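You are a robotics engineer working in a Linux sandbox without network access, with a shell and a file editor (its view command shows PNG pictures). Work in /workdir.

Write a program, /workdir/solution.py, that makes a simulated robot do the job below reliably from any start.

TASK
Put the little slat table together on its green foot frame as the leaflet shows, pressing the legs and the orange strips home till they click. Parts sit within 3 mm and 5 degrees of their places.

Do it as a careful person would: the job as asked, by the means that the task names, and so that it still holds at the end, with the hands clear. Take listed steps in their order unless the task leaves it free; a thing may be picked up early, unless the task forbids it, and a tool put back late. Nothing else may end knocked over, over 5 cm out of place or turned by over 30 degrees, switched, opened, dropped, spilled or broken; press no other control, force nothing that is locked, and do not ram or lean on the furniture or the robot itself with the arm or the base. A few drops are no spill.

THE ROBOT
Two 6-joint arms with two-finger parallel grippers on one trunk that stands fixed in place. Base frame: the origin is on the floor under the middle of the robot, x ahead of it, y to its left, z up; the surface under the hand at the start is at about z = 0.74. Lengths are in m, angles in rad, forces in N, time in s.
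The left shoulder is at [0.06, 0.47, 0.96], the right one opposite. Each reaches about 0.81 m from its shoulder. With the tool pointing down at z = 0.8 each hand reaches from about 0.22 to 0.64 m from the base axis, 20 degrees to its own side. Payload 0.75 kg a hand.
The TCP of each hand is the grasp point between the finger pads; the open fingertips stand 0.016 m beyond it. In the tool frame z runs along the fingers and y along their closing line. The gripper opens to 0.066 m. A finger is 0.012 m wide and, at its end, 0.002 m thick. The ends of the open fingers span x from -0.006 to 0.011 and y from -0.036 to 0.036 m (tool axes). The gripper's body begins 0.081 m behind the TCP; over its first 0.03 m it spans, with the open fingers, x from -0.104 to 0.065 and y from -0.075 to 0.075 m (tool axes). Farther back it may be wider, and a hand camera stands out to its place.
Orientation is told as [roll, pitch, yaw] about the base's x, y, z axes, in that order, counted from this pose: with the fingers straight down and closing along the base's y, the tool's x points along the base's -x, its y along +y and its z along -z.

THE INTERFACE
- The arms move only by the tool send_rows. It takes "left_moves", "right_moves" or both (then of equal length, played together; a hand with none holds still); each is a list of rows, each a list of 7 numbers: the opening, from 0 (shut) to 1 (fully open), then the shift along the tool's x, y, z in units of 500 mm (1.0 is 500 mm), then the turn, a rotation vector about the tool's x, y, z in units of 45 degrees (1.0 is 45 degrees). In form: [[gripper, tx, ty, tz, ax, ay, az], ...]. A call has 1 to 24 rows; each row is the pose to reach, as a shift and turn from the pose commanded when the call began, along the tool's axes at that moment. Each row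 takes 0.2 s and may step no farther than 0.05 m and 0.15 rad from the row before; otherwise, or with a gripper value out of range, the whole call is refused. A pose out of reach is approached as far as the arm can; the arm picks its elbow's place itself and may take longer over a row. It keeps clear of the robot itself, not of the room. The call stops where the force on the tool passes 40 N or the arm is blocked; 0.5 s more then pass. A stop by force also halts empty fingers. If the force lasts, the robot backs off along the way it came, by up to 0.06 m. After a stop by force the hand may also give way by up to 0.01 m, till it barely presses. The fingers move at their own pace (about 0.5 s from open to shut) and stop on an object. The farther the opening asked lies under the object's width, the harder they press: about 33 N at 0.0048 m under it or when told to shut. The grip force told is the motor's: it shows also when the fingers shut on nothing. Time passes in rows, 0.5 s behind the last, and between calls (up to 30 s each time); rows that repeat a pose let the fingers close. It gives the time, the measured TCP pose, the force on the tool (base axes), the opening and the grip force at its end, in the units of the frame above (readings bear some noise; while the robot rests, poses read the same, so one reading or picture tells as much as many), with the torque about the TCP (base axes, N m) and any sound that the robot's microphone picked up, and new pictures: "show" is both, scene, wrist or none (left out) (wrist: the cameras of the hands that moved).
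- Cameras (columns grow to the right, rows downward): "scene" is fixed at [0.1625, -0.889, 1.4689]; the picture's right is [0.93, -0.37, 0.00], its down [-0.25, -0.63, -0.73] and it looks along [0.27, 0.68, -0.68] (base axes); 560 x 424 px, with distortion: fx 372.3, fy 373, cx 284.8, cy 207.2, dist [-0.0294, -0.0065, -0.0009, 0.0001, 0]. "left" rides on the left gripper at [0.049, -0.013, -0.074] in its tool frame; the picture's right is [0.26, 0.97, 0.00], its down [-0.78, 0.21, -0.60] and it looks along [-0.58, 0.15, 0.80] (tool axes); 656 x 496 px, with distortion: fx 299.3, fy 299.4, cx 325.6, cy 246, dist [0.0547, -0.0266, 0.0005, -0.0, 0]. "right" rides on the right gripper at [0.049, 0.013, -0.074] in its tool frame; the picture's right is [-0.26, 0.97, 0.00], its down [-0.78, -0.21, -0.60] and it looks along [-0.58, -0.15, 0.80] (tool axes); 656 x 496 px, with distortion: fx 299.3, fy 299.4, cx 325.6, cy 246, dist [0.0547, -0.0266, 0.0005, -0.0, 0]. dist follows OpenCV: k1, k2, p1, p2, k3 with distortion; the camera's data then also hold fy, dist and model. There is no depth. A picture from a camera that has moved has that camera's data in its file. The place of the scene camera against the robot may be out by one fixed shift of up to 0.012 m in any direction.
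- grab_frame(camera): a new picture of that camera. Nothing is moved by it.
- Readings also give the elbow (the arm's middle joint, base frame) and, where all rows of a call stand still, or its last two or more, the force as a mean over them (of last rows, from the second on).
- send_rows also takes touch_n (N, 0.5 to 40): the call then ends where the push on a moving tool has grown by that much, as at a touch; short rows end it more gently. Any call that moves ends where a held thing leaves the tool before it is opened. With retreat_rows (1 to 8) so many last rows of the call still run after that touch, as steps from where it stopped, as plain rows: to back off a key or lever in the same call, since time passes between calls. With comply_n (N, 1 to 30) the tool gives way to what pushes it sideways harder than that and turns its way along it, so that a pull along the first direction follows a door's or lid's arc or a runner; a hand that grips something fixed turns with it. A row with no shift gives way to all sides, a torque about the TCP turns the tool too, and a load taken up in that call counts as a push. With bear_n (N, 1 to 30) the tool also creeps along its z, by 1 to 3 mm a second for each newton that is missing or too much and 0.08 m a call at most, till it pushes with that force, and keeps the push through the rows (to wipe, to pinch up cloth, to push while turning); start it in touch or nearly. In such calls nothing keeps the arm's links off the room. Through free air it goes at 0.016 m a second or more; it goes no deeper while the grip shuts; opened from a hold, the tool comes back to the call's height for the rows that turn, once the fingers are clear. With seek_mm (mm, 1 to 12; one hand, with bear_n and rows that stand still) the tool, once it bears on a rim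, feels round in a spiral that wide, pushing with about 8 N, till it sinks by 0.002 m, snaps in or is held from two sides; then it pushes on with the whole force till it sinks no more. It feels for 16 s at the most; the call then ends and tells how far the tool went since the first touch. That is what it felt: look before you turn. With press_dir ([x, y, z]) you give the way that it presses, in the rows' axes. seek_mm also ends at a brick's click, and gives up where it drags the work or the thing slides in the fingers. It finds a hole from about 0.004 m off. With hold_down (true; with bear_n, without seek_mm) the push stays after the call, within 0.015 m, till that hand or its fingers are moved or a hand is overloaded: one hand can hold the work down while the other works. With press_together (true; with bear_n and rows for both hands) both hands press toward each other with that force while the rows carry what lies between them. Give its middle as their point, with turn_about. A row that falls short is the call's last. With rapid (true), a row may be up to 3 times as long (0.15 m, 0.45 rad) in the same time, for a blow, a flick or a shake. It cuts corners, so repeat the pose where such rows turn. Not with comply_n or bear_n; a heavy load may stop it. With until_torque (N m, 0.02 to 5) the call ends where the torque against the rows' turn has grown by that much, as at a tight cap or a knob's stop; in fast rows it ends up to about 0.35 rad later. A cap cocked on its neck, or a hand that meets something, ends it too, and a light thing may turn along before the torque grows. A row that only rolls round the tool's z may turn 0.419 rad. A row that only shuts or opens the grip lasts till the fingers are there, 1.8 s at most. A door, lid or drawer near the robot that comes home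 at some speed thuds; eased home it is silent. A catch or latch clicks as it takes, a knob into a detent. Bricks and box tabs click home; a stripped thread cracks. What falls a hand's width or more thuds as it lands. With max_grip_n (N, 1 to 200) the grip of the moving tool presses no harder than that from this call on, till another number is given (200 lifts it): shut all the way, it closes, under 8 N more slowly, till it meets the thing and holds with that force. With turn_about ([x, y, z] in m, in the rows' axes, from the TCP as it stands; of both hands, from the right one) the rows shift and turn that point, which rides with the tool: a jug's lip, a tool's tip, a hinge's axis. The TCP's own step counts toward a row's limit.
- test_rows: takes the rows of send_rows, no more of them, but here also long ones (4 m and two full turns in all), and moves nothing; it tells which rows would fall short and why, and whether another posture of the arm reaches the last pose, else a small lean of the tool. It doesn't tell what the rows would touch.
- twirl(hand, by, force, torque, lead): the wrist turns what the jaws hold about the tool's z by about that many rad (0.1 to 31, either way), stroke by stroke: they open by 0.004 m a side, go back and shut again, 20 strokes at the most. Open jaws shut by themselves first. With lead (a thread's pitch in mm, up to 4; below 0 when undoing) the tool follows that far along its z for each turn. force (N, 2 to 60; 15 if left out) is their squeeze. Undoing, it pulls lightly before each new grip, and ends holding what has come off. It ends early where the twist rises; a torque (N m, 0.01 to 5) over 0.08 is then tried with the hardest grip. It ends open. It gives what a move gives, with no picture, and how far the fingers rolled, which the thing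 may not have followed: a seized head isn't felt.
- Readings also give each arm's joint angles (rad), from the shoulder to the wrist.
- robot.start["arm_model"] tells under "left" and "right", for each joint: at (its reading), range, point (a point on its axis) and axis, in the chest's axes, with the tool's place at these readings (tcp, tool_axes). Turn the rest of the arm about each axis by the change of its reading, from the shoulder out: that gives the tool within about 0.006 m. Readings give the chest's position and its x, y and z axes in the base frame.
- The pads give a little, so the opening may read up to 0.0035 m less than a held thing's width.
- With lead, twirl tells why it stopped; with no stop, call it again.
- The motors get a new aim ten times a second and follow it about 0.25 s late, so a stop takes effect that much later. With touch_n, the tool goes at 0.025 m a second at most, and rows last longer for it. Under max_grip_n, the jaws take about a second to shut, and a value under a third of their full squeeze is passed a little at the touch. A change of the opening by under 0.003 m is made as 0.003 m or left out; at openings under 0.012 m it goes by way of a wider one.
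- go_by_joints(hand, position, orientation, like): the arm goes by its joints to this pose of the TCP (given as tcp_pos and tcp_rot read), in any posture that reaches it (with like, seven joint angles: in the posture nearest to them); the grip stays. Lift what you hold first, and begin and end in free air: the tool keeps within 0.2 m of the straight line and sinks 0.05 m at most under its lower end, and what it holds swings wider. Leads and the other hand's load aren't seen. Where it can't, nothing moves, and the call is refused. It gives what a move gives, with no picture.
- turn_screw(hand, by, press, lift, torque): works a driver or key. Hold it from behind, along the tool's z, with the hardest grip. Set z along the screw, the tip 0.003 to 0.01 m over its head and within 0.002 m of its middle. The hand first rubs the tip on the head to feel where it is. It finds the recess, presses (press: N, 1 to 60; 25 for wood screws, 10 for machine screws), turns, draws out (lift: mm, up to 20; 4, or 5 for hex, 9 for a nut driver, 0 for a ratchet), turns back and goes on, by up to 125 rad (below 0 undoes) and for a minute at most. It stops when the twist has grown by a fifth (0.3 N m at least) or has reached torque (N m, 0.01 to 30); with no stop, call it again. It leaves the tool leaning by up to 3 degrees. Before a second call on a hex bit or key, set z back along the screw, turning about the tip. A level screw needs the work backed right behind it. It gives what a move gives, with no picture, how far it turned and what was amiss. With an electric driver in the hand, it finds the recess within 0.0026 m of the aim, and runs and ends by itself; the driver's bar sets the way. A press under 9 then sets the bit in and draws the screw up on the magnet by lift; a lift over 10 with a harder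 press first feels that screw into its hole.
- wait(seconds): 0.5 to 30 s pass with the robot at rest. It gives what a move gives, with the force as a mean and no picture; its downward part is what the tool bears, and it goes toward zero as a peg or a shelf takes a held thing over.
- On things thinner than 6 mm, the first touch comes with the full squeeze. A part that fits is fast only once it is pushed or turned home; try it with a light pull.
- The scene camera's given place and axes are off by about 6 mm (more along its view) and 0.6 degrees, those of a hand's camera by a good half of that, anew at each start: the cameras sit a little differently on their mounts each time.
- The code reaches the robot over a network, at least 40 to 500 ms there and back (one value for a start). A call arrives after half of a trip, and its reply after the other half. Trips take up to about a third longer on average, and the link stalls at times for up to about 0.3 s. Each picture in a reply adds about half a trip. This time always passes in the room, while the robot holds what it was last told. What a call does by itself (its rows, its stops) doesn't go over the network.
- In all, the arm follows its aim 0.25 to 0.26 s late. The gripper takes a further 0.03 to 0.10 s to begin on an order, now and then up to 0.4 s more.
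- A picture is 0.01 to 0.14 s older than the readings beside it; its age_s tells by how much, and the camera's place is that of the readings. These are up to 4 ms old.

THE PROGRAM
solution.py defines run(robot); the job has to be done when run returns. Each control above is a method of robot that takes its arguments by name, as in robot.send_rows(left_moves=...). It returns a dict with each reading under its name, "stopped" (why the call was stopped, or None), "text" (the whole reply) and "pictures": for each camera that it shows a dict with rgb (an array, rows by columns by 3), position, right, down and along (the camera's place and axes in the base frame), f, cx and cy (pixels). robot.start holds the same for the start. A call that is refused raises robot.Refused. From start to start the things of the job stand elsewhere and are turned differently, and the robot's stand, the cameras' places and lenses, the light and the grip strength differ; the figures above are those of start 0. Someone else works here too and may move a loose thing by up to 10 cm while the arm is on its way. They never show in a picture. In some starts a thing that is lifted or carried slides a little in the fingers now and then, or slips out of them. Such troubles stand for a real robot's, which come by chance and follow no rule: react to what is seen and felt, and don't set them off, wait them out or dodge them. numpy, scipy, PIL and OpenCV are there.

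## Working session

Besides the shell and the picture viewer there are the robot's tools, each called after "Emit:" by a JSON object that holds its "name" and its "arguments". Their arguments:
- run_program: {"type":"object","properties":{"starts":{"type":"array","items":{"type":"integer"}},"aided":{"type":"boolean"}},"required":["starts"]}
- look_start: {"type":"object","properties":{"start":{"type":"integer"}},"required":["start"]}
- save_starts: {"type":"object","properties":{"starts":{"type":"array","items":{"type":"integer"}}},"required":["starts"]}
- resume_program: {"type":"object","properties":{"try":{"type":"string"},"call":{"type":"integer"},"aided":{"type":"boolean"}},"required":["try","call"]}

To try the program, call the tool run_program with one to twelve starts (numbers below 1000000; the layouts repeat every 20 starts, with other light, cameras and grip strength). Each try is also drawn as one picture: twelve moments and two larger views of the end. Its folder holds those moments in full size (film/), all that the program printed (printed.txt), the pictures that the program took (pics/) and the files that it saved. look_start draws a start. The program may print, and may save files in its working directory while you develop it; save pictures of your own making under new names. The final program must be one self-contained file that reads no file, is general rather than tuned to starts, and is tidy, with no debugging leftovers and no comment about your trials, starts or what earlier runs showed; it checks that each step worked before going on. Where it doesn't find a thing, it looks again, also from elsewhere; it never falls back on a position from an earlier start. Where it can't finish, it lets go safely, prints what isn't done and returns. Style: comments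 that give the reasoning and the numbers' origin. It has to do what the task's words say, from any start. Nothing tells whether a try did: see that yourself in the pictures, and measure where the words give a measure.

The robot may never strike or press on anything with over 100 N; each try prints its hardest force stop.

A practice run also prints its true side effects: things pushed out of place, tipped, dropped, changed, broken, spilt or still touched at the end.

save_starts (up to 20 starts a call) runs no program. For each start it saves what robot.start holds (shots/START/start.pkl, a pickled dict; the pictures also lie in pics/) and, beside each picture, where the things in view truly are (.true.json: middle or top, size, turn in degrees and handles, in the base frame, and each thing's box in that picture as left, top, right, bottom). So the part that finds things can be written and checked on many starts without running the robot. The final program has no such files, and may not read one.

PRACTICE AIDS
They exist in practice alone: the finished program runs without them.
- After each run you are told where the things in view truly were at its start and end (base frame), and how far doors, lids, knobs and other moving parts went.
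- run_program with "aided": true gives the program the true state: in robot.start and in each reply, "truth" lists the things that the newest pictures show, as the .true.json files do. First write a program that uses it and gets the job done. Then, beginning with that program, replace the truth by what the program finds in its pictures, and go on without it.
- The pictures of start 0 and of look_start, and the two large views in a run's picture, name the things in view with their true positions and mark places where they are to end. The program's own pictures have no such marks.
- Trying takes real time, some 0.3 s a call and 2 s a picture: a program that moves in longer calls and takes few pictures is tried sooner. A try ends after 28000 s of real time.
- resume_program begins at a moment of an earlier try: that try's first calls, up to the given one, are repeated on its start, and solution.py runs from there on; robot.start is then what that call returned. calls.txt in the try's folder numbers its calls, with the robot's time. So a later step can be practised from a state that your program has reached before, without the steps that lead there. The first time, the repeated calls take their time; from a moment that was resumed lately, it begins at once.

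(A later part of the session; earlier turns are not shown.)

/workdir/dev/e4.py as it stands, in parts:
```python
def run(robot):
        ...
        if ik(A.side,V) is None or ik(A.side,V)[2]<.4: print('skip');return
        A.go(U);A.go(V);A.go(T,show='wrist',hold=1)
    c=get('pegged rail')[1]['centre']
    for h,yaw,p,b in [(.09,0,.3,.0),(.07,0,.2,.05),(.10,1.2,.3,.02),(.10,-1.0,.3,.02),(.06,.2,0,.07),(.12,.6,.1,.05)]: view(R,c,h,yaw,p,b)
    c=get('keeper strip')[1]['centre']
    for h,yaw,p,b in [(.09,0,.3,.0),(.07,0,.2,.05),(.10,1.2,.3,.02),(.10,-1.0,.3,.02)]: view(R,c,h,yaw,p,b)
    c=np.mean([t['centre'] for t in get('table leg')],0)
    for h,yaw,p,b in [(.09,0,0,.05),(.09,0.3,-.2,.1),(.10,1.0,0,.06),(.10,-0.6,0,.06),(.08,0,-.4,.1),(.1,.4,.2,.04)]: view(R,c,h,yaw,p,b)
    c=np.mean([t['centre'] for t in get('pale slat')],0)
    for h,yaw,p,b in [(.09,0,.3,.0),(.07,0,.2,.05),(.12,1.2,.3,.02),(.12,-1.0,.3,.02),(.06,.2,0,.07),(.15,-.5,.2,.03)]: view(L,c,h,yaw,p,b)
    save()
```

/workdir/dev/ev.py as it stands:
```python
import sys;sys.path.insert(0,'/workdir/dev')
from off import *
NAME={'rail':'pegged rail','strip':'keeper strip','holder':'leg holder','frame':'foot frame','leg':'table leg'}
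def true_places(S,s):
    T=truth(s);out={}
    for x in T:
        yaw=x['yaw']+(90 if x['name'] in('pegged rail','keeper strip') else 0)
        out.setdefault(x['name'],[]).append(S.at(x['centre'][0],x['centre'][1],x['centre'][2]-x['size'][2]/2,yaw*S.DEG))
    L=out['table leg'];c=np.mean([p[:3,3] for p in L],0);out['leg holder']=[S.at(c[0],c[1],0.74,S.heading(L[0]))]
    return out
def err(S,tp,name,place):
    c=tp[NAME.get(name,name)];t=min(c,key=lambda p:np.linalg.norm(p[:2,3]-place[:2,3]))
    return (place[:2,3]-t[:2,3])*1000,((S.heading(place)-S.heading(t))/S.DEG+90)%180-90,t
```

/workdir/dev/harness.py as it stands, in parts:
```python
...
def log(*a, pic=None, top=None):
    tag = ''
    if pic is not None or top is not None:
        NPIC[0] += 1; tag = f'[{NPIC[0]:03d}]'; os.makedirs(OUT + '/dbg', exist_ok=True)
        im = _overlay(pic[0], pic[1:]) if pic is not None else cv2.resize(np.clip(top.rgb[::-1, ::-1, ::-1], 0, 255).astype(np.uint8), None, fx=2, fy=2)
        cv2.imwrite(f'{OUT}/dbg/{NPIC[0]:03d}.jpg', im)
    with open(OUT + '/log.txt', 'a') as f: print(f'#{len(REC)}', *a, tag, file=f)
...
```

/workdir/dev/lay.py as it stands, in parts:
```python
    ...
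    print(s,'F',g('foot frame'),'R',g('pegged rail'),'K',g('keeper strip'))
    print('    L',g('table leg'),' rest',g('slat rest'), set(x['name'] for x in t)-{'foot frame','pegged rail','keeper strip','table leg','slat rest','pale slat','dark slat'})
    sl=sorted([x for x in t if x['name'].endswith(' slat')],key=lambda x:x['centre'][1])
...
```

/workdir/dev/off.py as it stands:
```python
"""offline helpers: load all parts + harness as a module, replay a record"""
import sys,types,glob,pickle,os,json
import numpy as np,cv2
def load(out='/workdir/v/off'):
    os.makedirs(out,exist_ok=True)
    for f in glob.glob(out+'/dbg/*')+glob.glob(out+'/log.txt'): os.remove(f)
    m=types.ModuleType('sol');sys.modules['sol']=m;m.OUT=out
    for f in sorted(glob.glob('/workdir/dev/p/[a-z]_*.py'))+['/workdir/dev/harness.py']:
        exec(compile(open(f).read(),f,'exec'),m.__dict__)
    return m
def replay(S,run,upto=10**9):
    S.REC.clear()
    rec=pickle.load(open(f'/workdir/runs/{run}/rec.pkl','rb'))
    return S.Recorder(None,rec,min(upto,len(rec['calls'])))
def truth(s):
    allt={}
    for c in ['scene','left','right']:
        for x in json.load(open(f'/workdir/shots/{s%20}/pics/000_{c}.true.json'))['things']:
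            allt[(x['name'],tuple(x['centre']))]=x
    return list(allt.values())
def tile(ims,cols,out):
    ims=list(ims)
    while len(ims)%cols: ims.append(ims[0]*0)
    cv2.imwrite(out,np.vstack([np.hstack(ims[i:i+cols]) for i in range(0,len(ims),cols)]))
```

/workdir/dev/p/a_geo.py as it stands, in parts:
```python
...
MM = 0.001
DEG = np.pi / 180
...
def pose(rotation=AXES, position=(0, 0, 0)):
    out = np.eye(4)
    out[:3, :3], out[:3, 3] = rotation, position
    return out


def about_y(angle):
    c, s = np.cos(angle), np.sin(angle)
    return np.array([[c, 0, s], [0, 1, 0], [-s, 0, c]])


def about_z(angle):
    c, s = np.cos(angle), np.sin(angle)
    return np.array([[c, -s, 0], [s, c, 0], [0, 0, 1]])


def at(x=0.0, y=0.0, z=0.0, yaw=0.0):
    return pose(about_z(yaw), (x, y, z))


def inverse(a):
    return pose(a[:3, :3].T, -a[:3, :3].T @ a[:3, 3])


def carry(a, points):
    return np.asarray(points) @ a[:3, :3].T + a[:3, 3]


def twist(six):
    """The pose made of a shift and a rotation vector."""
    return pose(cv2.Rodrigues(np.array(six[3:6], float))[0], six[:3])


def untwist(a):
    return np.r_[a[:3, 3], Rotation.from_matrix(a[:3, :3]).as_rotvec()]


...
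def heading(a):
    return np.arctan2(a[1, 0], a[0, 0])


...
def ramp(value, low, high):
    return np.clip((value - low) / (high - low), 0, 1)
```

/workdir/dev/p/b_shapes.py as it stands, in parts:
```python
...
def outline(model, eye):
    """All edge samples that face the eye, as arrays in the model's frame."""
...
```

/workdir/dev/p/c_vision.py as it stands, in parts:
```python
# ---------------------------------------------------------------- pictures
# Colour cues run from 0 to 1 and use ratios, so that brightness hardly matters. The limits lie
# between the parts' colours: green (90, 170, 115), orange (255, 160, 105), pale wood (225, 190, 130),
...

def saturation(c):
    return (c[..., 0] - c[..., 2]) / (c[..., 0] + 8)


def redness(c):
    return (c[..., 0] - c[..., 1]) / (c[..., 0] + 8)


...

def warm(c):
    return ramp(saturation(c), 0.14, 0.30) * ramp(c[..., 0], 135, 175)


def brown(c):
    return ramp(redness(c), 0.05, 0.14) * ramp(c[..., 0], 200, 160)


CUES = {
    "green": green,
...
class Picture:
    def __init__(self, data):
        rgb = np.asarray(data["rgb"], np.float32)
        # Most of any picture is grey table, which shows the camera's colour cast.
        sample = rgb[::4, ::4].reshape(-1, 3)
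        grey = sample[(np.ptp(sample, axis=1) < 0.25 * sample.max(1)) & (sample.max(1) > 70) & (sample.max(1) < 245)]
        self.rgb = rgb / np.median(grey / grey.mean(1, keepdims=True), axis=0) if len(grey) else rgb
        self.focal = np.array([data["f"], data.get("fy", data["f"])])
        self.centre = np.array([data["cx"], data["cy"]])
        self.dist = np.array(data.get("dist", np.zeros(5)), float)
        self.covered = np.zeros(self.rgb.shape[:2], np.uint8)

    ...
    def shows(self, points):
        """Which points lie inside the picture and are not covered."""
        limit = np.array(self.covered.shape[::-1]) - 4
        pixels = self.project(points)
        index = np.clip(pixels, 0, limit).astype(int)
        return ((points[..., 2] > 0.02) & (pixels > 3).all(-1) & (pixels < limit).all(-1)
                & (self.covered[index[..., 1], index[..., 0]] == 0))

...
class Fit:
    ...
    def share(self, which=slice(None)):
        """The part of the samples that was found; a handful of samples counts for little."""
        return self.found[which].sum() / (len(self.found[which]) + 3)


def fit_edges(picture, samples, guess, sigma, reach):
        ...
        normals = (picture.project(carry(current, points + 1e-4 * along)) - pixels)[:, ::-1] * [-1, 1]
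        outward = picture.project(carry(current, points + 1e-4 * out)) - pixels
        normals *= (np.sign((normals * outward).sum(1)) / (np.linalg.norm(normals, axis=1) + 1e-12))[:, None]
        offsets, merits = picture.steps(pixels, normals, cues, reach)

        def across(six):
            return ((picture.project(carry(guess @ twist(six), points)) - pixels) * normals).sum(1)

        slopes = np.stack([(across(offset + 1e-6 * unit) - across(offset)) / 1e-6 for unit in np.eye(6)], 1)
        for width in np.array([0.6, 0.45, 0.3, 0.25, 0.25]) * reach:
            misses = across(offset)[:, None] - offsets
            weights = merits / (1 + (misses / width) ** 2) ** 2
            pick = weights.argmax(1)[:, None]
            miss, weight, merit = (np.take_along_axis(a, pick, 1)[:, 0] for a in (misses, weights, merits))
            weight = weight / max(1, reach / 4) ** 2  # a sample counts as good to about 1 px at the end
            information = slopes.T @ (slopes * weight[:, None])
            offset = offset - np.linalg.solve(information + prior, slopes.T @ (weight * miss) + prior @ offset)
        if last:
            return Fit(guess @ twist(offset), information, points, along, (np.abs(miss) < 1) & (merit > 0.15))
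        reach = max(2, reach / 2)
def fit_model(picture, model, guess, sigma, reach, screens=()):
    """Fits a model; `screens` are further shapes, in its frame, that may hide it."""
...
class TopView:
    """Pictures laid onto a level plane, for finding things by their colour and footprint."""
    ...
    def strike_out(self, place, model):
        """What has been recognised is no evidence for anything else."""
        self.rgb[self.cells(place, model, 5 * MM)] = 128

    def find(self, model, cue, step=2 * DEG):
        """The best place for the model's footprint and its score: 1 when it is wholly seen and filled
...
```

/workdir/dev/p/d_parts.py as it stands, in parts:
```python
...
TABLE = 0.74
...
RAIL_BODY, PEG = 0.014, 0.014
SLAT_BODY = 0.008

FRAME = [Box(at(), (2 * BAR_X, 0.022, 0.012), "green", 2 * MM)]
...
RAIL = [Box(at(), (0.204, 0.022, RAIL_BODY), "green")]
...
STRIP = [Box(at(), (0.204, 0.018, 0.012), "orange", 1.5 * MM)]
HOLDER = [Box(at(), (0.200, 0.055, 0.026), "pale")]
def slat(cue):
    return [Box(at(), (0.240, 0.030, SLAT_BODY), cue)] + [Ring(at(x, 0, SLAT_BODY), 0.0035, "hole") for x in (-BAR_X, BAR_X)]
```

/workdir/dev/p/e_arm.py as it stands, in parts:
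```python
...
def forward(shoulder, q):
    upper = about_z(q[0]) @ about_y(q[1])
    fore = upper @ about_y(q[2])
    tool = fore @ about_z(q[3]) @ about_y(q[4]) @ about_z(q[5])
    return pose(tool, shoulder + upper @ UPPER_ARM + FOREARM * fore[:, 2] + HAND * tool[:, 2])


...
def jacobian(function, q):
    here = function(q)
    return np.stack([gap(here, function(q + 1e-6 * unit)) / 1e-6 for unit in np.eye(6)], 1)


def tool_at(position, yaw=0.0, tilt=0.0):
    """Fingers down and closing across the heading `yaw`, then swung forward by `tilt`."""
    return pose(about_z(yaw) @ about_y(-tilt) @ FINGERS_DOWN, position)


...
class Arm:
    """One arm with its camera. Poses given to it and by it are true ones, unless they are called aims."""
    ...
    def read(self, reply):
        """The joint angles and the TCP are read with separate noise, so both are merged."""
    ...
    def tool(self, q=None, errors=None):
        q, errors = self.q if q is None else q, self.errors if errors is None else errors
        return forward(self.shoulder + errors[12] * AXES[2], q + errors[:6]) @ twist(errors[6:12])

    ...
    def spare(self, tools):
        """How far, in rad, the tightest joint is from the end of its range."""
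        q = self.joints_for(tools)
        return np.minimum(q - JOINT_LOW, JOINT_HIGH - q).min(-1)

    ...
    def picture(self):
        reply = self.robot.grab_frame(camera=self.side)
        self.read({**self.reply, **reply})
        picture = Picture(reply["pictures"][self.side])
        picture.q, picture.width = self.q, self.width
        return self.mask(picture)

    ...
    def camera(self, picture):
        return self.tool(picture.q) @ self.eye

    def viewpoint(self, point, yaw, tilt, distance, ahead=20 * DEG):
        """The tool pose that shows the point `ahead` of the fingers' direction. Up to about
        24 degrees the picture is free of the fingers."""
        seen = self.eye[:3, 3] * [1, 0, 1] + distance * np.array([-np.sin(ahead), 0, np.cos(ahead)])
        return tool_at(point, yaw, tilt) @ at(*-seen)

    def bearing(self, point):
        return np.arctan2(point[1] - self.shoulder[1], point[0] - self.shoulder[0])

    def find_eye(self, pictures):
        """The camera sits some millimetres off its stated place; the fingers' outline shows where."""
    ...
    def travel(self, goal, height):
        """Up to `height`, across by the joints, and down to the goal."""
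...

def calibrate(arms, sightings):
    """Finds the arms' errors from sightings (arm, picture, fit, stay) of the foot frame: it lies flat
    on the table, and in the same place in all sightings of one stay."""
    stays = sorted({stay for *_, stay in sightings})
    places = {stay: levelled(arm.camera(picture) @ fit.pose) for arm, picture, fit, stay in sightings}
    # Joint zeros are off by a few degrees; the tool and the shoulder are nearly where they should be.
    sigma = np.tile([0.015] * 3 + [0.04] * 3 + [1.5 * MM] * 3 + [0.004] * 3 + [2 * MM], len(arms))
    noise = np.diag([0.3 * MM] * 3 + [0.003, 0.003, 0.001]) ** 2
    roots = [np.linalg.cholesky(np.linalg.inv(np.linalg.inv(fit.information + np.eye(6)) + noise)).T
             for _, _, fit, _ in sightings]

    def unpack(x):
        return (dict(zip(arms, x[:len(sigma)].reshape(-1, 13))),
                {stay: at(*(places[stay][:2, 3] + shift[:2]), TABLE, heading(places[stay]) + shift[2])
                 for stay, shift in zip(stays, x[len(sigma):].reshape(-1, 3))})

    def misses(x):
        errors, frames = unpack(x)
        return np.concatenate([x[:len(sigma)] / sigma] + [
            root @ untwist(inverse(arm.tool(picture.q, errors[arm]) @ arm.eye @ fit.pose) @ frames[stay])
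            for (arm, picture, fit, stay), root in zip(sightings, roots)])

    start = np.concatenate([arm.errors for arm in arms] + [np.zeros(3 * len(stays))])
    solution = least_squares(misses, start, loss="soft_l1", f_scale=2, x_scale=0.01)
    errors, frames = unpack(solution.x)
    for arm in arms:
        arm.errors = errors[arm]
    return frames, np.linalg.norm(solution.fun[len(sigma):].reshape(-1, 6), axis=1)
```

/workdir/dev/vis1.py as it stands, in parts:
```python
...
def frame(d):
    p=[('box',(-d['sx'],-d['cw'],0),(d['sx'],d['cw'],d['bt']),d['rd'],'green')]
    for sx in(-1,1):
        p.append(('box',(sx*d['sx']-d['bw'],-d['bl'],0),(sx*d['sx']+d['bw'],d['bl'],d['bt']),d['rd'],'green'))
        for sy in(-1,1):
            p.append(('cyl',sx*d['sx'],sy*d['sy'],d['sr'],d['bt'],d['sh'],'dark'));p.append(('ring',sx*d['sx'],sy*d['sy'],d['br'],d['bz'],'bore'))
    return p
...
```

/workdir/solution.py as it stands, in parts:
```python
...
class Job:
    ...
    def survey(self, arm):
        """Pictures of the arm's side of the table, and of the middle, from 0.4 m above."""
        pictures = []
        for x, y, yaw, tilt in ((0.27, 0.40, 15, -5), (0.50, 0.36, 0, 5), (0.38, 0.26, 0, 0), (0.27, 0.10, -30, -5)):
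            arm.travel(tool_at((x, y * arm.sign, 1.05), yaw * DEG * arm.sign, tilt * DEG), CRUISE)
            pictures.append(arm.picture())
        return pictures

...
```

```bash
cd /workdir; python - <<'E'
p='dev/p/c_vision.py';s=open(p).read()
a=s.index('# Colour cues run');b=s.index('def saturation')
s=s[:a]+'''# Colour cues run from 0 to 1. Pictures are first scaled so that the table is a neutral grey of 150;
# then the parts show as about: green (90, 170, 115), orange (245, 145, 95), pale wood (245, 210, 145)
# and dark wood (150, 115, 98). Strong light washes orange and pale wood out till they look alike,
# so in a search both count as "warm", and size tells them apart.

'''+s[b:]
a=s.index('def warm(c)');b=s.index('CUES = {')
s=s[:a]+'''def warm(c):
    return ramp((c[..., 1] - c[..., 2]) / (c[..., 1] + 8) + 0.25 * np.log((c[..., 0] + 1) / 150), 0.18, 0.27)


def brown(c):
    return ramp(redness(c), 0.05, 0.14) * (1 - warm(c))


'''+s[b:]
s=s.replace('''        # Most of any picture is grey table, which shows the camera's colour cast.
''','''        # Much of any picture is grey table, which shows the camera's exposure and colour cast.
''').replace('''        self.rgb = rgb / np.median(grey / grey.mean(1, keepdims=True), axis=0) if len(grey) else rgb
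''','''        level = grey.mean(1, keepdims=True)
        self.rgb = rgb * 150 / np.median(grey / level * np.percentile(level, 60), axis=0).astype(np.float32) if len(grey) else rgb
''')
open(p,'w').write(s)
p='dev/p/e_arm.py';s=open(p).read()
a=s.index('def calibrate(')
s=s[:a]+'''def calibrate(arms, sightings):
    """Adjusts the arms' errors and the things' places to sightings (arm, picture, fit, thing).
    The things lie level at known heights. Returns how far off each sighting is, in standard deviations."""
    pictures = list(dict.fromkeys(picture for _, picture, _, _ in sightings))
    things = list(dict.fromkeys(thing for *_, thing in sightings))
    # Unknowns and their spreads. Joint zeros are off by a few degrees, the tool and the shoulder are
    # nearly where they should be, each picture has a small error of its own, and a thing may be anywhere.
    spreads = ([(arm, [0.015] * 3 + [0.04] * 3 + [1.5 * MM] * 3 + [0.004] * 3 + [2 * MM]) for arm in arms]
               + [(picture, [0.3 * MM] * 3 + [0.002] * 3) for picture in pictures] + [(thing, [1.0] * 3) for thing in things])
    ends = np.cumsum([len(spread) for _, spread in spreads])
    columns = {key: slice(end - len(spread), end) for (key, spread), end in zip(spreads, ends)}
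    prior = np.concatenate([spread for _, spread in spreads]) ** -2
    floor = np.diag([0.3 * MM, 0.3 * MM, 1 * MM, 0.02, 0.006, 0.002]) ** 2  # what the models' errors leave of a fit

    slopes, roots = np.zeros((len(sightings), 6, ends[-1])), []
    for slope, (arm, picture, fit, thing) in zip(slopes, sightings):
        inward = np.kron(np.eye(2), thing.place[:3, :3].T)
        slope[:, columns[arm]] = inward @ jacobian(lambda errors: arm.tool(picture.q, errors) @ arm.eye @ fit.pose, arm.errors)
        slope[:, columns[picture]] = slope[:, columns[arm]][:, 6:12]
        slope[:, columns[thing]] = -np.eye(6)[:, [0, 1, 5]]
        roots.append(np.linalg.cholesky(np.linalg.inv(np.linalg.inv(fit.information + np.eye(6)) + floor)).T)
    slopes, trust = roots @ slopes, np.ones(len(sightings))
    for _ in range(6):
        misses = np.array([root @ untwist(inverse(thing.place) @ arm.camera(picture) @ fit.pose)
                           for root, (arm, picture, fit, thing) in zip(roots, sightings)])
        weighted, pull = (slopes * trust[:, None, None]).reshape(-1, ends[-1]), np.zeros(ends[-1])
        pull[:13 * len(arms)] = np.concatenate([arm.errors for arm in arms])
        step = -np.linalg.solve(weighted.T @ slopes.reshape(-1, ends[-1]) + np.diag(prior), weighted.T @ misses.ravel() + prior * pull)
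        for arm in arms:
            arm.errors = arm.errors + step[columns[arm]]
        for thing in things:
            x, y, yaw = step[columns[thing]]
            thing.place = thing.place @ at(x, y, 0, yaw)
        off = np.linalg.norm(misses + slopes @ step, axis=1)
        trust = 1 / (1 + (off / 3) ** 2)
    return off


'''
s=s.replace("for unit in np.eye(6)], 1)\n\n\ndef tool_at","for unit in np.eye(len(q))], 1)\n\n\ndef tool_at")
s=s.replace("picture.q, picture.width = self.q, self.width","picture.arm, picture.q, picture.width = self, self.q, self.width")
open(p,'w').write(s)
E
cat > dev/p/g_job.py <<'E'
# ---------------------------------------------------------------- the job

WORK_X, WORK_Y = (0.13, 0.78), (-0.72, 0.68)  # what the arms can reach of the table
CRUISE = 0.95
LOOSE = np.array([0.01] * 3 + [0.03] * 3)  # how far off a thing may be before its first fit


@dataclass(eq=False)
class Thing:
    name: str
    model: list
    cue: object
    level: float  # of its underside, where it is laid out
    place: np.ndarray = None


class Job:
    def __init__(self, robot):
        self.robot = robot
        self.right, self.left = Arm(robot, "right"), Arm(robot, "left")
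        self.arms = (self.right, self.left)
        self.frame = Thing("frame", FRAME, green, TABLE)
        self.things = [Thing(name, model, cue, level) for name, model, cue, level, count in (
            ("rail", RAIL, green, TABLE, 2), ("strip", STRIP, warm, TABLE, 2), ("holder", HOLDER, warm, TABLE, 1),
            ("pale slat", slat("pale"), warm, REST_TOP, 4), ("dark slat", slat("brown"), brown, REST_TOP, 2)) for _ in range(count)]
        self.sightings = []

    def park(self, arm):
        arm.travel(tool_at((0.30, 0.45 * arm.sign, 1.02)), CRUISE)

    def survey(self, arm):
        """Pictures of the arm's side of the table, and of the middle, from 0.4 m above."""
        pictures = []
        for x, y, yaw, tilt in ((0.28, 0.46, -15, -10), (0.50, 0.40, 0, 5), (0.40, 0.24, 0, 0), (0.28, 0.18, -15, -10)):
            arm.travel(tool_at((x, y * arm.sign, 1.05), yaw * DEG * arm.sign, tilt * DEG), CRUISE)
            pictures.append(arm.picture())
        return pictures

    def sight(self, picture, thing, guess, reach):
        """Fits the thing, free in all six directions. Returns the sighting if it is a clear one."""
        into = inverse(picture.arm.camera(picture))
        if picture.shows(carry(into @ guess, outline(thing.model, carry(inverse(into @ guess), np.zeros(3)))[0])).mean() < 0.5:
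            return []
        fit = fit_model(picture, thing.model, into @ guess, LOOSE * reach / 12, reach)
        log("sight", thing.name, picture.arm.side, len(fit.found), round(fit.share(), 2))
        return [(picture.arm, picture, fit, thing)] if fit.share() > 0.45 and fit.found.sum() > 40 else []

    def sight_frame(self, picture):
        """Looks for the frame in the whole picture, and improves the calibration with it."""
        top = TopView([(picture, picture.arm.camera(picture))], WORK_X, (-0.4, 0.4), TABLE + 0.012)
        guess = at(z=TABLE) @ top.find(FRAME, green, 4 * DEG)[1]
        if self.frame.place is not None and guess[:3, 0] @ self.frame.place[:3, 0] < 0:
            guess = guess @ at(yaw=np.pi)
        sighting = self.sight(picture, self.frame, guess, 20)
        if sighting:
            self.frame.place = guess if self.frame.place is None else self.frame.place
            self.sightings += sighting
            calibrate(self.arms, self.sightings)
        return bool(sighting)

    def view_frame(self, arm):
        """Pictures of the frame with the wrist in three different postures."""
        pictures, middle = [], self.frame.place[:3, 3]
        for yaw, tilt in ((-50, 0), (0, 25), (50, 0)):
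            goals = [arm.viewpoint(middle, arm.bearing(middle) + yaw * DEG, (tilt + lean) * DEG, 0.31, 16 * DEG) for lean in (0, 10, 20, 30)]
            goals = [goal for goal in goals if arm.spare(goal) > 0.05]
            if goals:
                arm.travel(goals[0], 0.93)
                pictures.append(arm.picture())
                self.sight_frame(pictures[-1])
        return pictures

    def get_bearings(self):
        pictures = []
        for arm in self.arms:
            self.park(arm)
        for arm in self.arms:
            pictures += self.survey(arm)
            arm.find_eye(pictures[-4:])
            any(self.sight_frame(picture) for picture in pictures[:-5:-1])
            pictures += self.view_frame(arm)
            self.park(arm)
        self.pictures = pictures
        self.find_things(pictures)

    def find_things(self, pictures):
        top = TopView([(picture, picture.arm.camera(picture)) for picture in pictures], WORK_X, WORK_Y, TABLE + 0.016)
        log("top", top=top)
        top.strike_out(self.frame.place, FRAME)
        for thing in self.things:
            for _ in range(3):
                score, place = top.find(thing.model, thing.cue)
                top.strike_out(place, thing.model)
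                place = at(z=thing.level) @ place
                sightings = [found for picture in pictures for found in self.sight(picture, thing, place, 12)]
                log("found", thing.name, round(score, 2), place[:2, 3], round(heading(place) / DEG), len(sightings))
                if sightings:
                    thing.place = place
                    self.sightings += sightings
                    break
        log("off", np.round(calibrate(self.arms, self.sightings), 1))


E
sed -i 's/^SLAT_BODY = 0.008/SLAT_BODY = 0.008\nREST_TOP = TABLE + 0.012/' dev/p/d_parts.py
cat > /tmp/t.py <<'E'
import sys,time;sys.path.insert(0,'/workdir/dev')
from ev import *
S=load();ALL={}
for run in sorted(glob.glob('/workdir/runs/011_*')):
    s=int(run.split('start')[1]);tp=true_places(S,s);rec=pickle.load(open(run+'/rec.pkl','rb'));t0=time.time()
    class R: start=rec['start']
    job=S.Job(R);pics=[]
    for arm in job.arms:
        P=[]
        for n,k,r in rec['calls']:
            if n=='grab_frame' and k['camera']==arm.side:
                R.grab_frame=lambda camera:r;P.append(arm.picture())
        arm.find_eye(P[:4]);any(job.sight_frame(p) for p in P[3::-1])
        for p in P[4:]: job.sight_frame(p)
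        pics+=P
    job.find_things(pics)
    print(s,'%.0fs'%(time.time()-t0),len(job.sightings),' '.join('%s(%.0f,%.0f,%.1f)'%(t.name[0],*err(S,tp,t.name,t.place)[0],err(S,tp,t.name,t.place)[1]) if t.place is not None else 'NONE' for t in [job.frame]+job.things))
    for a in job.arms: print('   ',a.errors*1000)
    ALL[s]=[(a.side,p.q,a.eye,f.pose,f.information,f.share(),t.name,err(S,tp,t.name,t.place)[2],pics.index(p),([job.frame]+job.things).index(t)) for a,p,f,t in job.sightings]
pickle.dump(ALL,open('/tmp/all.pkl','wb'))
E
python /tmp/t.py; grep -E "found" v/off/log.txt | awk '{printf "%s ", ($4=="slat")? $3 $5 : $3 $4}'; echo; python - <<'E'
import re,numpy as np,collections
d=collections.defaultdict(list)
for l in open('/workdir/v/off/log.txt'):
    m=re.match(r'#\d+ sight (.*) (left|right) (\d+) (\S+)',l)
    if m: d[m[1]].append(float(m[4]))
for k,v in d.items(): print(k,len(v),np.percentile(v,[0,10,50,90]).round(2))
E
```

```text
100 42s 7 f(108,88,23.5) r(156,238,17.6) NONE s(223,205,15.0) NONE NONE p(218,0,27.5) p(34,-158,-20.5) NONE p(-101,-554,-75.1) NONE NONE
    [ -18.973   -3.117  -12.723 -163.896  -79.177   25.317   -0.519    0.023    0.057    0.428   -1.058    0.254    0.07 ]
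    [-27.305 -35.99  -14.595 -28.772  69.691  52.924   0.558   0.001  -0.77   -0.397  -0.176   0.53    1.414]
102 47s 4 f(-67,85,23.6) r(104,215,8.3) NONE s(110,68,-55.5) NONE NONE NONE NONE NONE NONE NONE NONE
    [ -0.257 -23.705 -17.779  -9.663   5.904   5.367  -0.033   0.084  -0.617   0.227   0.005   0.054   1.096]
    [ -3.808  -0.399  -0.968 -29.083  -6.754  -4.673   0.052  -0.083   0.003   0.135   0.077  -0.047  -0.005]
107 42s 5 f(57,-234,-32.7) r(44,172,11.6) r(111,-37,-89.6) s(184,20,-49.3) NONE h(51,215,11.6) NONE NONE NONE NONE NONE NONE
    [  0.    -15.247 -11.21   29.133  47.852  -0.236   0.022  -0.006  -0.598   0.068   0.524  -0.002   1.064]
    [0. 0. 0. 0. 0. 0. 0. 0. 0. 0. 0. 0. 0.]
114 42s 4 f(116,138,-7.6) NONE NONE NONE NONE NONE p(111,-99,-30.8) NONE NONE NONE d(134,-106,-30.1) NONE
    [  52.062  -14.045  -25.847  108.661 -152.376 -259.873   -0.195    0.64     0.075   -1.138    0.231   -2.599    0.108]
    [ -60.022  -19.144  -22.13  -138.084  -32.136  246.038   -0.037   -0.716   -0.327    1.078    0.292    2.461    0.736]
115 34s 7 f(76,176,28.6) NONE NONE s(22,86,-18.0) s(36,292,-10.5) NONE p(-97,-6,-16.8) p(-75,-158,-16.0) p(75,-801,-62.8) NONE d(-55,-107,-16.5) NONE
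    [ 0.    10.926  7.733  0.097 -2.757 -0.006 -0.004  0.004  0.271 -0.016 -0.011 -0.    -0.482]
    [  0.     29.054  19.523  -1.205 -52.415   0.024  -0.022  -0.026   0.896   0.372  -0.297   0.     -1.595]
118 32s 9 f(49,-119,-4.0) r(185,31,11.5) r(171,25,11.4) s(159,90,14.3) s(209,35,11.3) h(171,57,10.7) p(-3,-192,-19.2) p(323,-0,-75.8) p(321,16,-74.8) NONE NONE NONE
    [  0.    -28.274 -19.83   60.197  46.527   1.448  -0.      0.022  -0.879  -0.459   0.583   0.014   1.564]
    [  0.    -19.569 -12.829 -28.651 -19.516   0.697   0.005   0.007  -0.336   0.335   0.113   0.007   0.598]
rail0.59 rail0.34 rail0.09 rail0.0 rail0.0 strip0.7 strip0.36 strip0.35 strip0.34 holder0.43 holder0.33 holder0.3 pale0.54 pale0.48 pale0.26 pale0.25 pale0.11 pale0.1 pale0.12 pale0.08 pale0.07 dark0.17 dark0.01 dark0.01 dark0.0 dark0.0 dark0.0 rail0.75 rail0.24 rail0.0 rail0.0 strip0.76 strip0.51 strip0.35 strip0.44 holder0.56 holder0.42 holder0.3 pale0.22 pale0.09 pale0.08 pale0.08 pale0.05 pale0.04 pale0.04 pale0.02 pale0.01 pale0.01 pale0.0 pale0.0 dark0.2 dark0.16 dark0.11 dark0.04 dark0.06 dark0.05 rail0.64 rail0.56 strip0.77 strip0.74 strip0.5 strip0.48 strip0.35 holder0.44 holder0.51 holder0.32 pale0.27 pale0.19 pale0.12 pale0.19 pale0.06 pale0.06 pale0.01 pale0.0 pale0.0 pale0.0 pale0.0 pale0.0 dark0.22 dark0.1 dark0.07 dark0.05 dark0.04 dark0.01 rail0.32 rail0.0 rail0.0 rail0.0 rail0.0 rail0.0 strip0.4 strip0.3 strip0.38 strip0.22 strip0.21 strip0.15 holder0.16 holder0.04 holder0.01 pale0.23 pale0.03 pale0.02 pale0.01 pale0.01 pale0.0 pale0.0 pale0.0 pale0.0 pale0.0 dark0.28 dark0.09 dark0.06 dark0.03 rail0.03 rail0.0 rail0.0 rail0.0 rail0.0 rail0.0 strip0.92 strip0.5 holder0.47 holder0.45 holder0.42 pale0.55 pale0.51 pale0.33 pale0.31 pale0.27 pale0.21 dark0.43 dark0.22 dark0.03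 dark0.01 rail0.8 rail0.43 rail0.1 strip0.9 strip0.83 holder0.68 pale0.37 pale0.29 pale0.36 pale0.39 pale0.27 pale0.48 dark0.19 dark0.03 dark0.02 dark0.02 dark0.01 dark0.01 
frame 30 [0.15 0.2  0.34 0.79]
rail 77 [0.   0.02 0.08 0.36]
strip 183 [0.   0.   0.03 0.13]
holder 98 [0.   0.01 0.08 0.21]
pale slat 174 [0.   0.01 0.09 0.26]
dark slat 95 [0.   0.   0.07 0.26]
```

```bash
cd /workdir; python - <<'E'
s=open('/tmp/t.py').read()
s=s.replace("            if n=='grab_frame' and","            if n!='grab_frame': arm.read(r)\n            if n=='grab_frame' and")
open('/tmp/t.py','w').write(s)
E
cp /tmp/t.py dev/t_survey.py; cat > dev/t_share.py <<'E'
import re,numpy as np,collections
d=collections.defaultdict(list);f=collections.defaultdict(list)
for l in open('/workdir/v/off/log.txt'):
    m=re.match(r'#\d+ sight (.*) (left|right) (\d+) (\S+)',l)
    if m: d[m[1]].append(float(m[4]))
    m=re.match(r'#\d+ found (.*?) (-?[\d.]+) \[.* (\d+) $',l)
    if m: f[m[1]].append(float(m[2]))
for k,v in d.items(): print(k,len(v),'share',np.percentile(v,[0,10,50,90]).round(2),'score',len(f[k]),np.percentile(f[k],[0,50]) if f[k] else '')
E
python /tmp/t.py; python dev/t_share.py
```

```text
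100 20s 56 f(-6,-2,-0.5) r(-8,-2,-0.3) r(-8,-2,-0.5) s(-6,-1,-0.3) s(-8,-0,-0.4) h(-7,-3,-0.3) p(-2,-2,-0.3) p(-3,-2,-0.3) p(-3,-2,-0.3) p(-4,-2,-0.3) d(-3,-2,-0.3) d(-2,-2,-0.3)
    [-13.729  -5.006   4.81   19.767  39.217 -10.061  -0.611   0.17    0.146   0.297   0.943  -0.102  -0.571]
    [-14.745   5.36   -5.405  31.705  13.754 -22.803   0.136  -0.124   0.311  -1.966  -2.286  -0.228   0.66 ]
102 19s 54 f(3,1,-0.2) r(4,-0,0.6) r(5,-0,0.1) s(4,0,0.1) s(3,0,0.4) h(4,1,-0.2) p(1,1,-0.0) p(2,1,-0.0) p(2,2,-0.0) p(2,1,-0.0) d(2,1,-0.0) d(2,1,-0.0)
    [ 22.972   3.482  -0.67  -56.884 -26.684  -5.691  -1.073   0.343  -0.188   1.08    2.932  -0.058   0.628]
    [-15.652  -1.458   4.079  50.193 -20.264   7.891  -0.289  -0.467   0.412  -0.837   3.295   0.079   0.433]
107 19s 61 f(3,-1,0.1) r(3,-2,0.4) r(2,-2,-0.3) s(3,-1,-0.2) s(3,-1,0.1) h(3,-1,-0.4) p(2,-1,-0.1) p(1,-1,-0.0) p(2,-2,-0.1) p(2,-2,-0.1) d(2,-1,-0.0) d(2,-1,-0.0)
    [  7.26   -6.549   9.81  -21.681 -27.768 -45.94    0.063  -0.26   -0.322  -1.798  -1.201  -0.459   0.018]
    [ 32.235  -3.811   0.766 -88.554  -0.664  13.984   0.327   0.445  -1.691   3.254   0.415   0.144  -0.833]
114 19s 54 f(-1,4,-0.1) r(2,4,0.4) r(1,2,0.2) s(2,3,0.5) s(-1,2,0.7) h(1,4,0.5) p(-2,3,0.1) p(-5,4,0.2) p(-3,3,0.2) p(-3,3,0.2) d(-2,3,0.3) d(-4,4,0.2)
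    [ 2.11   2.675 -7.542 11.012 -3.322 14.331 -0.505  0.163  0.129 -0.447 -2.486  0.141 -0.096]
    [ -7.844   0.877  -0.495  47.1    20.652 -12.401  -0.45   -0.332  -0.381  -0.061   1.792  -0.125   0.301]
115 19s 51 f(8,-7,-0.6) r(7,-3,-1.3) r(3,-9,-1.1) s(2,-4,-1.1) s(5,-6,-1.0) h(4,-8,-1.4) p(15,-5,-1.2) p(13,-5,-1.1) p(12,-6,-1.1) p(14,-5,-1.1) d(12,-6,-1.1) d(14,-5,-1.2)
    [-12.201   0.393  -2.02  -14.273  -1.055 -52.462  -0.135   0.235  -0.074  -0.808  -0.767  -0.525  -0.36 ]
    [-34.478   2.517  -7.075  53.109 -73.934 -40.243   0.234  -1.713   0.204   3.029   1.819  -0.396  -1.227]
118 21s 50 f(7,10,0.8) r(15,7,1.6) r(13,7,1.4) s(17,7,1.1) s(30,5,1.2) h(14,3,0.8) p(0,10,1.2) p(-0,10,1.2) p(2,8,0.9) p(-3,12,1.9) d(2,10,1.2) d(-2,11,1.2)
    [ 20.181  -3.679  -7.283  17.424 -60.225 -64.236  -0.552  -0.202   0.865  -0.669  -1.06   -0.642  -0.511]
    [ 14.758   1.933  -2.876  27.465  37.036 -40.353   0.364   0.031  -1.395   3.027  -1.025  -0.401  -1.49 ]
frame 47 share [0.69 0.72 0.78 0.83] score 0 
rail 43 share [0.58 0.65 0.93 0.98] score 12 [0.77  0.875]
strip 44 share [0.62 0.71 0.94 0.98] score 12 [0.84 0.91]
holder 33 share [0.76 0.78 0.85 0.88] score 6 [0.58 0.71]
pale slat 107 share [0.49 0.69 0.96 0.98] score 24 [0.48 0.85]
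dark slat 53 share [0.44 0.56 0.7  0.82] score 12 [0.63 0.69]
```

```bash
cd /workdir; cat > dev/t_kin.py <<'E'
import sys,time;sys.path.insert(0,'/workdir/dev')
from ev import *
S=load();ALL=pickle.load(open('/tmp/all.pkl','rb'))
from scipy.optimize import least_squares
floor=np.diag([.3e-3,.3e-3,1e-3,.02,.006,.002])**2
# camera pose per picture from the true places
D=[]
for s,L in ALL.items():
    for pi in sorted({x[8] for x in L}):
        X=[x for x in L if x[8]==pi];side,q,eye=X[0][:3];sg=1 if side=='left' else -1
        c0=S.forward(np.array([.06,.47*sg,.96]),q)@eye;it=[]
        for x in X:
            t=x[7];w=c0@x[3]
            if w[:3,0]@t[:3,0]<0: t=t@S.at(yaw=np.pi)
            cov=np.linalg.inv(x[4]+np.eye(6))+floor+np.diag([.3e-3,.3e-3,0,0,0,.005])**2
            it.append((np.linalg.cholesky(np.linalg.inv(cov)).T,t,x[3]))
        f=lambda e:np.concatenate([r@S.untwist(S.inverse(t)@c0@S.twist(e)@p) for r,t,p in it])
        r=least_squares(f,np.zeros(6),loss='soft_l1',f_scale=2,x_scale=.01);I=r.jac.T@r.jac
        D.append(dict(s=s,side=side,sg=sg,q=q,eye=eye,cam=c0@S.twist(r.x),I=I,n=len(X),rms=np.sqrt(np.mean(r.fun**2))))
pickle.dump(D,open('/tmp/cams.pkl','wb'));print(len(D),np.percentile([d['rms'] for d in D],[50,90]),np.median([np.sqrt(np.diag(np.linalg.inv(d['I']))) for d in D],0)*1000)
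E
python dev/t_kin.py; cat > dev/t_kin2.py <<'E'
import sys;sys.path.insert(0,'/workdir/dev')
from ev import *
S=load();D=pickle.load(open('/tmp/cams.pkl','rb'))
from scipy.optimize import least_squares
def grav(q):
    T=S.forward(np.zeros(3),q);wr=T[:3,3]-S.HAND*T[:3,2];el=S.about_z(q[0])@S.about_y(q[1])@S.UPPER_ARM
    J=S.jacobian(lambda a:S.forward(np.zeros(3),a)@S.at(z=-.12),q);r=lambda p:np.hypot(p[0],p[1])*np.sign(p[0]*np.cos(q[0])+p[1]*np.sin(q[0]))
    return np.array([0,r(wr)+.6*r(el)-.5,r(wr)-r(el)-.27,-J[2,3]*5,-J[2,4]*5,0])
def fk(d,e):
    q=d['q']+e[:6]+e[18:24]*d['g'];up=S.about_z(q[0])@S.about_y(q[1]);fo=up@S.about_y(q[2]);to=fo@S.about_z(q[3])@S.about_y(q[4])@S.about_z(q[5])
    T=S.pose(to,up@(S.UPPER_ARM+[0,0,e[24]])+(S.FOREARM+e[25])*fo[:,2]+S.HAND*to[:,2])
    return S.pose(position=[.06,.47*d['sg'],.96])@S.twist(e[12:18])@T@S.twist(e[6:12])@d['eye']
for d in D:
    d['g']=grav(d['q']);d['root']=np.linalg.cholesky(np.linalg.inv(np.linalg.inv(d['I'])+np.diag([.3e-3]*3+[.002]*3)**2)).T
base=np.r_[[.015]*3,[.04]*3,[1.5e-3]*3,[.004]*3,[1e-6,1e-6,2e-3,1e-6,1e-6,1e-6],[1e-6]*8]
def variant(**k):
    s=base.copy()
    for key,v in k.items(): s[dict(xy=[12,13],tilt=[15,16],sag=[19,20,21,22],ln=[24,25],tool=[6,7,8],toolr=[9,10,11])[key]]=v
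    return s
for name,sg in dict(base=base,xy=variant(xy=.004),tilt=variant(tilt=.01),sag=variant(sag=.05),ln=variant(ln=.003),tool=variant(tool=.004,toolr=.01),all=variant(xy=.004,tilt=.01,sag=.05,ln=.003,tool=.004,toolr=.01)).items():
    tot=[];E=[]
    for key in sorted({(d['s'],d['side']) for d in D}):
        X=[d for d in D if (d['s'],d['side'])==key]
        f=lambda x:np.concatenate([x]+[d['root']@S.untwist(S.inverse(d['cam'])@fk(d,x*sg)) for d in X])
        r=least_squares(f,np.zeros(26));tot.append((r.fun[26:]**2).mean());E.append(r.x*sg*1000)
    print(name,np.round(tot,1),np.mean(tot).round(2))
    if name=='all': print(np.mean(E,0).round(1));print(np.std(E,0).round(1))
E
python dev/t_kin2.py
```

```text
79 [0.432 1.306] [1.938 2.201 0.876 5.806 4.734 3.914]
base [0.4 1.2 0.5 0.6 0.8 0.5 0.8 0.4 4.4 0.2 2.1 2.5] 1.2
xy [0.3 0.1 0.4 0.2 0.4 0.3 0.3 0.3 0.5 0.2 1.2 0.9] 0.42
tilt [0.2 0.9 0.4 0.5 0.8 0.4 0.7 0.4 3.8 0.1 2.  2.3] 1.04
sag [0.4 0.9 0.5 0.5 0.7 0.4 0.6 0.4 3.3 0.2 1.9 1.8] 0.97
ln [0.4 0.9 0.5 0.5 0.4 0.4 0.5 0.4 2.3 0.1 1.5 1.3] 0.77
tool [0.4 1.2 0.5 0.6 0.8 0.5 0.7 0.4 4.3 0.2 2.1 2.4] 1.16
all [0.1 0.1 0.3 0.1 0.2 0.2 0.2 0.2 0.4 0.1 0.7 0.6] 0.27
[ -1.2  -0.9  -0.3   5.8  -8.  -20.5  -0.4  -0.3   0.2  -0.2   0.1  -1.3  -1.2  -0.3  -0.1   0.7  -1.8  -0.    0.   -1.8   4.8  11.4   5.5  -0.   -0.4  -0.3]
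[14.2  4.5  3.4 41.5 33.4 22.4  0.7  0.7  1.   1.8  2.9  1.4  5.2  1.6  0.4  2.8  3.4  0.   0.   5.7  6.8 17.4  9.8  0.   0.5  1.6]
```

```bash
cd /workdir; sed -i "s/    if name=='all'.*/    if name=='xy': print(np.array(E)[:,[0,12,13,14]].round(1).T)/; s/for name,sg in dict(base.*/for name,sg in dict(xy=variant(xy=.01)).items():/" dev/t_kin2.py; python dev/t_kin2.py; python - <<'E'
import pickle,glob,numpy as np
for r in sorted(glob.glob('/workdir/runs/011_*')):
    st=pickle.load(open(r+'/rec.pkl','rb'))['start'];print([k for k in st if 'chest' in k],st['chest position'],st['chest axes'],st['arm_model']['right']['joints'][0] if 'joints' in st['arm_model']['right'] else list(st['arm_model']['right'].keys()))
E
```

```text
xy [0.3 0.1 0.4 0.2 0.4 0.3 0.3 0.3 0.5 0.2 1.1 0.9] 0.42
[[ -7.4  -7.3 -16.   19.1  27.3   7.2 -15.6  -5.1 -20.2   4.7 -10.5   8.2]
 [  1.5   8.2  -1.9  -4.1  -0.3  -3.1   4.   -2.6 -15.6  -0.6   8.5  -9. ]
 [ -1.2  -0.8  -1.5   2.2   4.    0.2  -1.9  -0.9   1.1  -0.5  -1.5  -2.5]
 [  0.3  -0.1  -0.3   0.2  -0.   -0.6   0.    0.1  -1.1  -0.1  -2.2   0.3]]
['chest position', 'chest axes'] [-0.0001, -0.0001, 0.9599] [[1.0, -0.0002, 0.0], [0.0002, 1.0, 0.0], [0.0, 0.0, 1.0]] ['at', 'range', 'point', 'axis', 'slides', 'tcp', 'tool_axes']
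['chest position', 'chest axes'] [-0.0, 0.0001, 0.9599] [[1.0, 0.0, 0.0], [0.0, 1.0, 0.0], [0.0, 0.0, 1.0]] ['at', 'range', 'point', 'axis', 'slides', 'tcp', 'tool_axes']
['chest position', 'chest axes'] [0.0002, 0.0001, 0.9601] [[1.0, -0.0002, 0.0], [0.0002, 1.0, 0.0], [0.0, 0.0, 1.0]] ['at', 'range', 'point', 'axis', 'slides', 'tcp', 'tool_axes']
['chest position', 'chest axes'] [-0.0002, 0.0001, 0.9602] [[1.0, 0.0, 0.0], [0.0, 1.0, 0.0], [0.0, 0.0, 1.0]] ['at', 'range', 'point', 'axis', 'slides', 'tcp', 'tool_axes']
['chest position', 'chest axes'] [-0.0003, -0.0001, 0.9601] [[1.0, -0.0002, 0.0], [0.0002, 1.0, 0.0], [0.0, 0.0, 1.0]] ['at', 'range', 'point', 'axis', 'slides', 'tcp', 'tool_axes']
['chest position', 'chest axes'] [0.0001, 0.0001, 0.9598] [[1.0, -0.0002, 0.0], [0.0002, 1.0, 0.0], [0.0, 0.0, 1.0]] ['at', 'range', 'point', 'axis', 'slides', 'tcp', 'tool_axes']
```

```bash
cd /workdir; python - <<'E'
s=open('dev/t_kin2.py').read()
s=s.replace("up=S.about_z(q[0])@S.about_y(q[1]);fo","up=S.about_z(q[0])@S.about_y(q[1])@S.about_z(e[26]);fo").replace("[1e-6]*8]","[1e-6]*10]").replace("np.zeros(26)","np.zeros(28)").replace("r.fun[26:]","r.fun[28:]").replace("tool=[6,7,8]","roll=[26],lat=[27],tool=[6,7,8]")
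s=s.replace("(S.UPPER_ARM+[0,0,e[24]])","(S.UPPER_ARM+[0,e[27],e[24]])")
s=s.replace("dict(xy=variant(xy=.01))","dict(roll=variant(roll=.04),lat=variant(lat=.01),rollxy=variant(roll=.04,xy=.01),rollln=variant(roll=.04,ln=.003),xyln=variant(xy=.01,ln=.003))").replace("if name=='xy': print(np.array(E)[:,[0,12,13,14]]","if name in('roll','rollxy'): print(np.array(E)[:,[0,26,12,13]]")
open('dev/t_kin2.py','w').write(s)
E
python dev/t_kin2.py
```

```text
roll [0.4 1.2 0.5 0.5 0.8 0.5 0.7 0.4 4.3 0.2 2.  2.4] 1.15
[[ -8.2 -17.4 -19.9  30.3  28.8  11.7 -17.   -5.3 -41.    5.6  -5.8   9.4]
 [  2.6   0.1   0.9  -5.1   1.    0.2   5.4   3.8   2.7  -0.5   6.9  10.8]
 [  0.    0.   -0.   -0.   -0.   -0.    0.   -0.   -0.   -0.    0.   -0. ]
 [ -0.    0.   -0.    0.    0.   -0.   -0.   -0.    0.   -0.   -0.   -0. ]]
lat [0.4 1.1 0.5 0.4 0.8 0.4 0.7 0.4 4.4 0.2 2.1 2.4] 1.16
rollxy [0.3 0.1 0.4 0.2 0.4 0.3 0.3 0.3 0.3 0.2 1.1 0.9] 0.38
[[ -8.5  -6.1 -15.7  21.9  23.4   6.5 -18.3  -7.7 -24.9   5.7 -12.8   1.1]
 [  1.6  -1.2  -0.4  -3.    4.5   0.7   2.8   3.2   5.9  -1.    3.3   6.8]
 [  1.5   8.2  -1.9  -4.1  -0.1  -3.1   4.   -2.7 -15.7  -0.6   8.3  -9. ]
 [ -1.1  -0.9  -1.5   2.    4.4   0.2  -1.6  -0.6   1.6  -0.6  -1.2  -2.1]]
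rollln [0.4 0.9 0.5 0.4 0.4 0.4 0.4 0.3 2.2 0.1 1.4 1.2] 0.73
xyln [0.3 0.1 0.4 0.2 0.3 0.2 0.3 0.3 0.4 0.1 1.  0.7] 0.37
```

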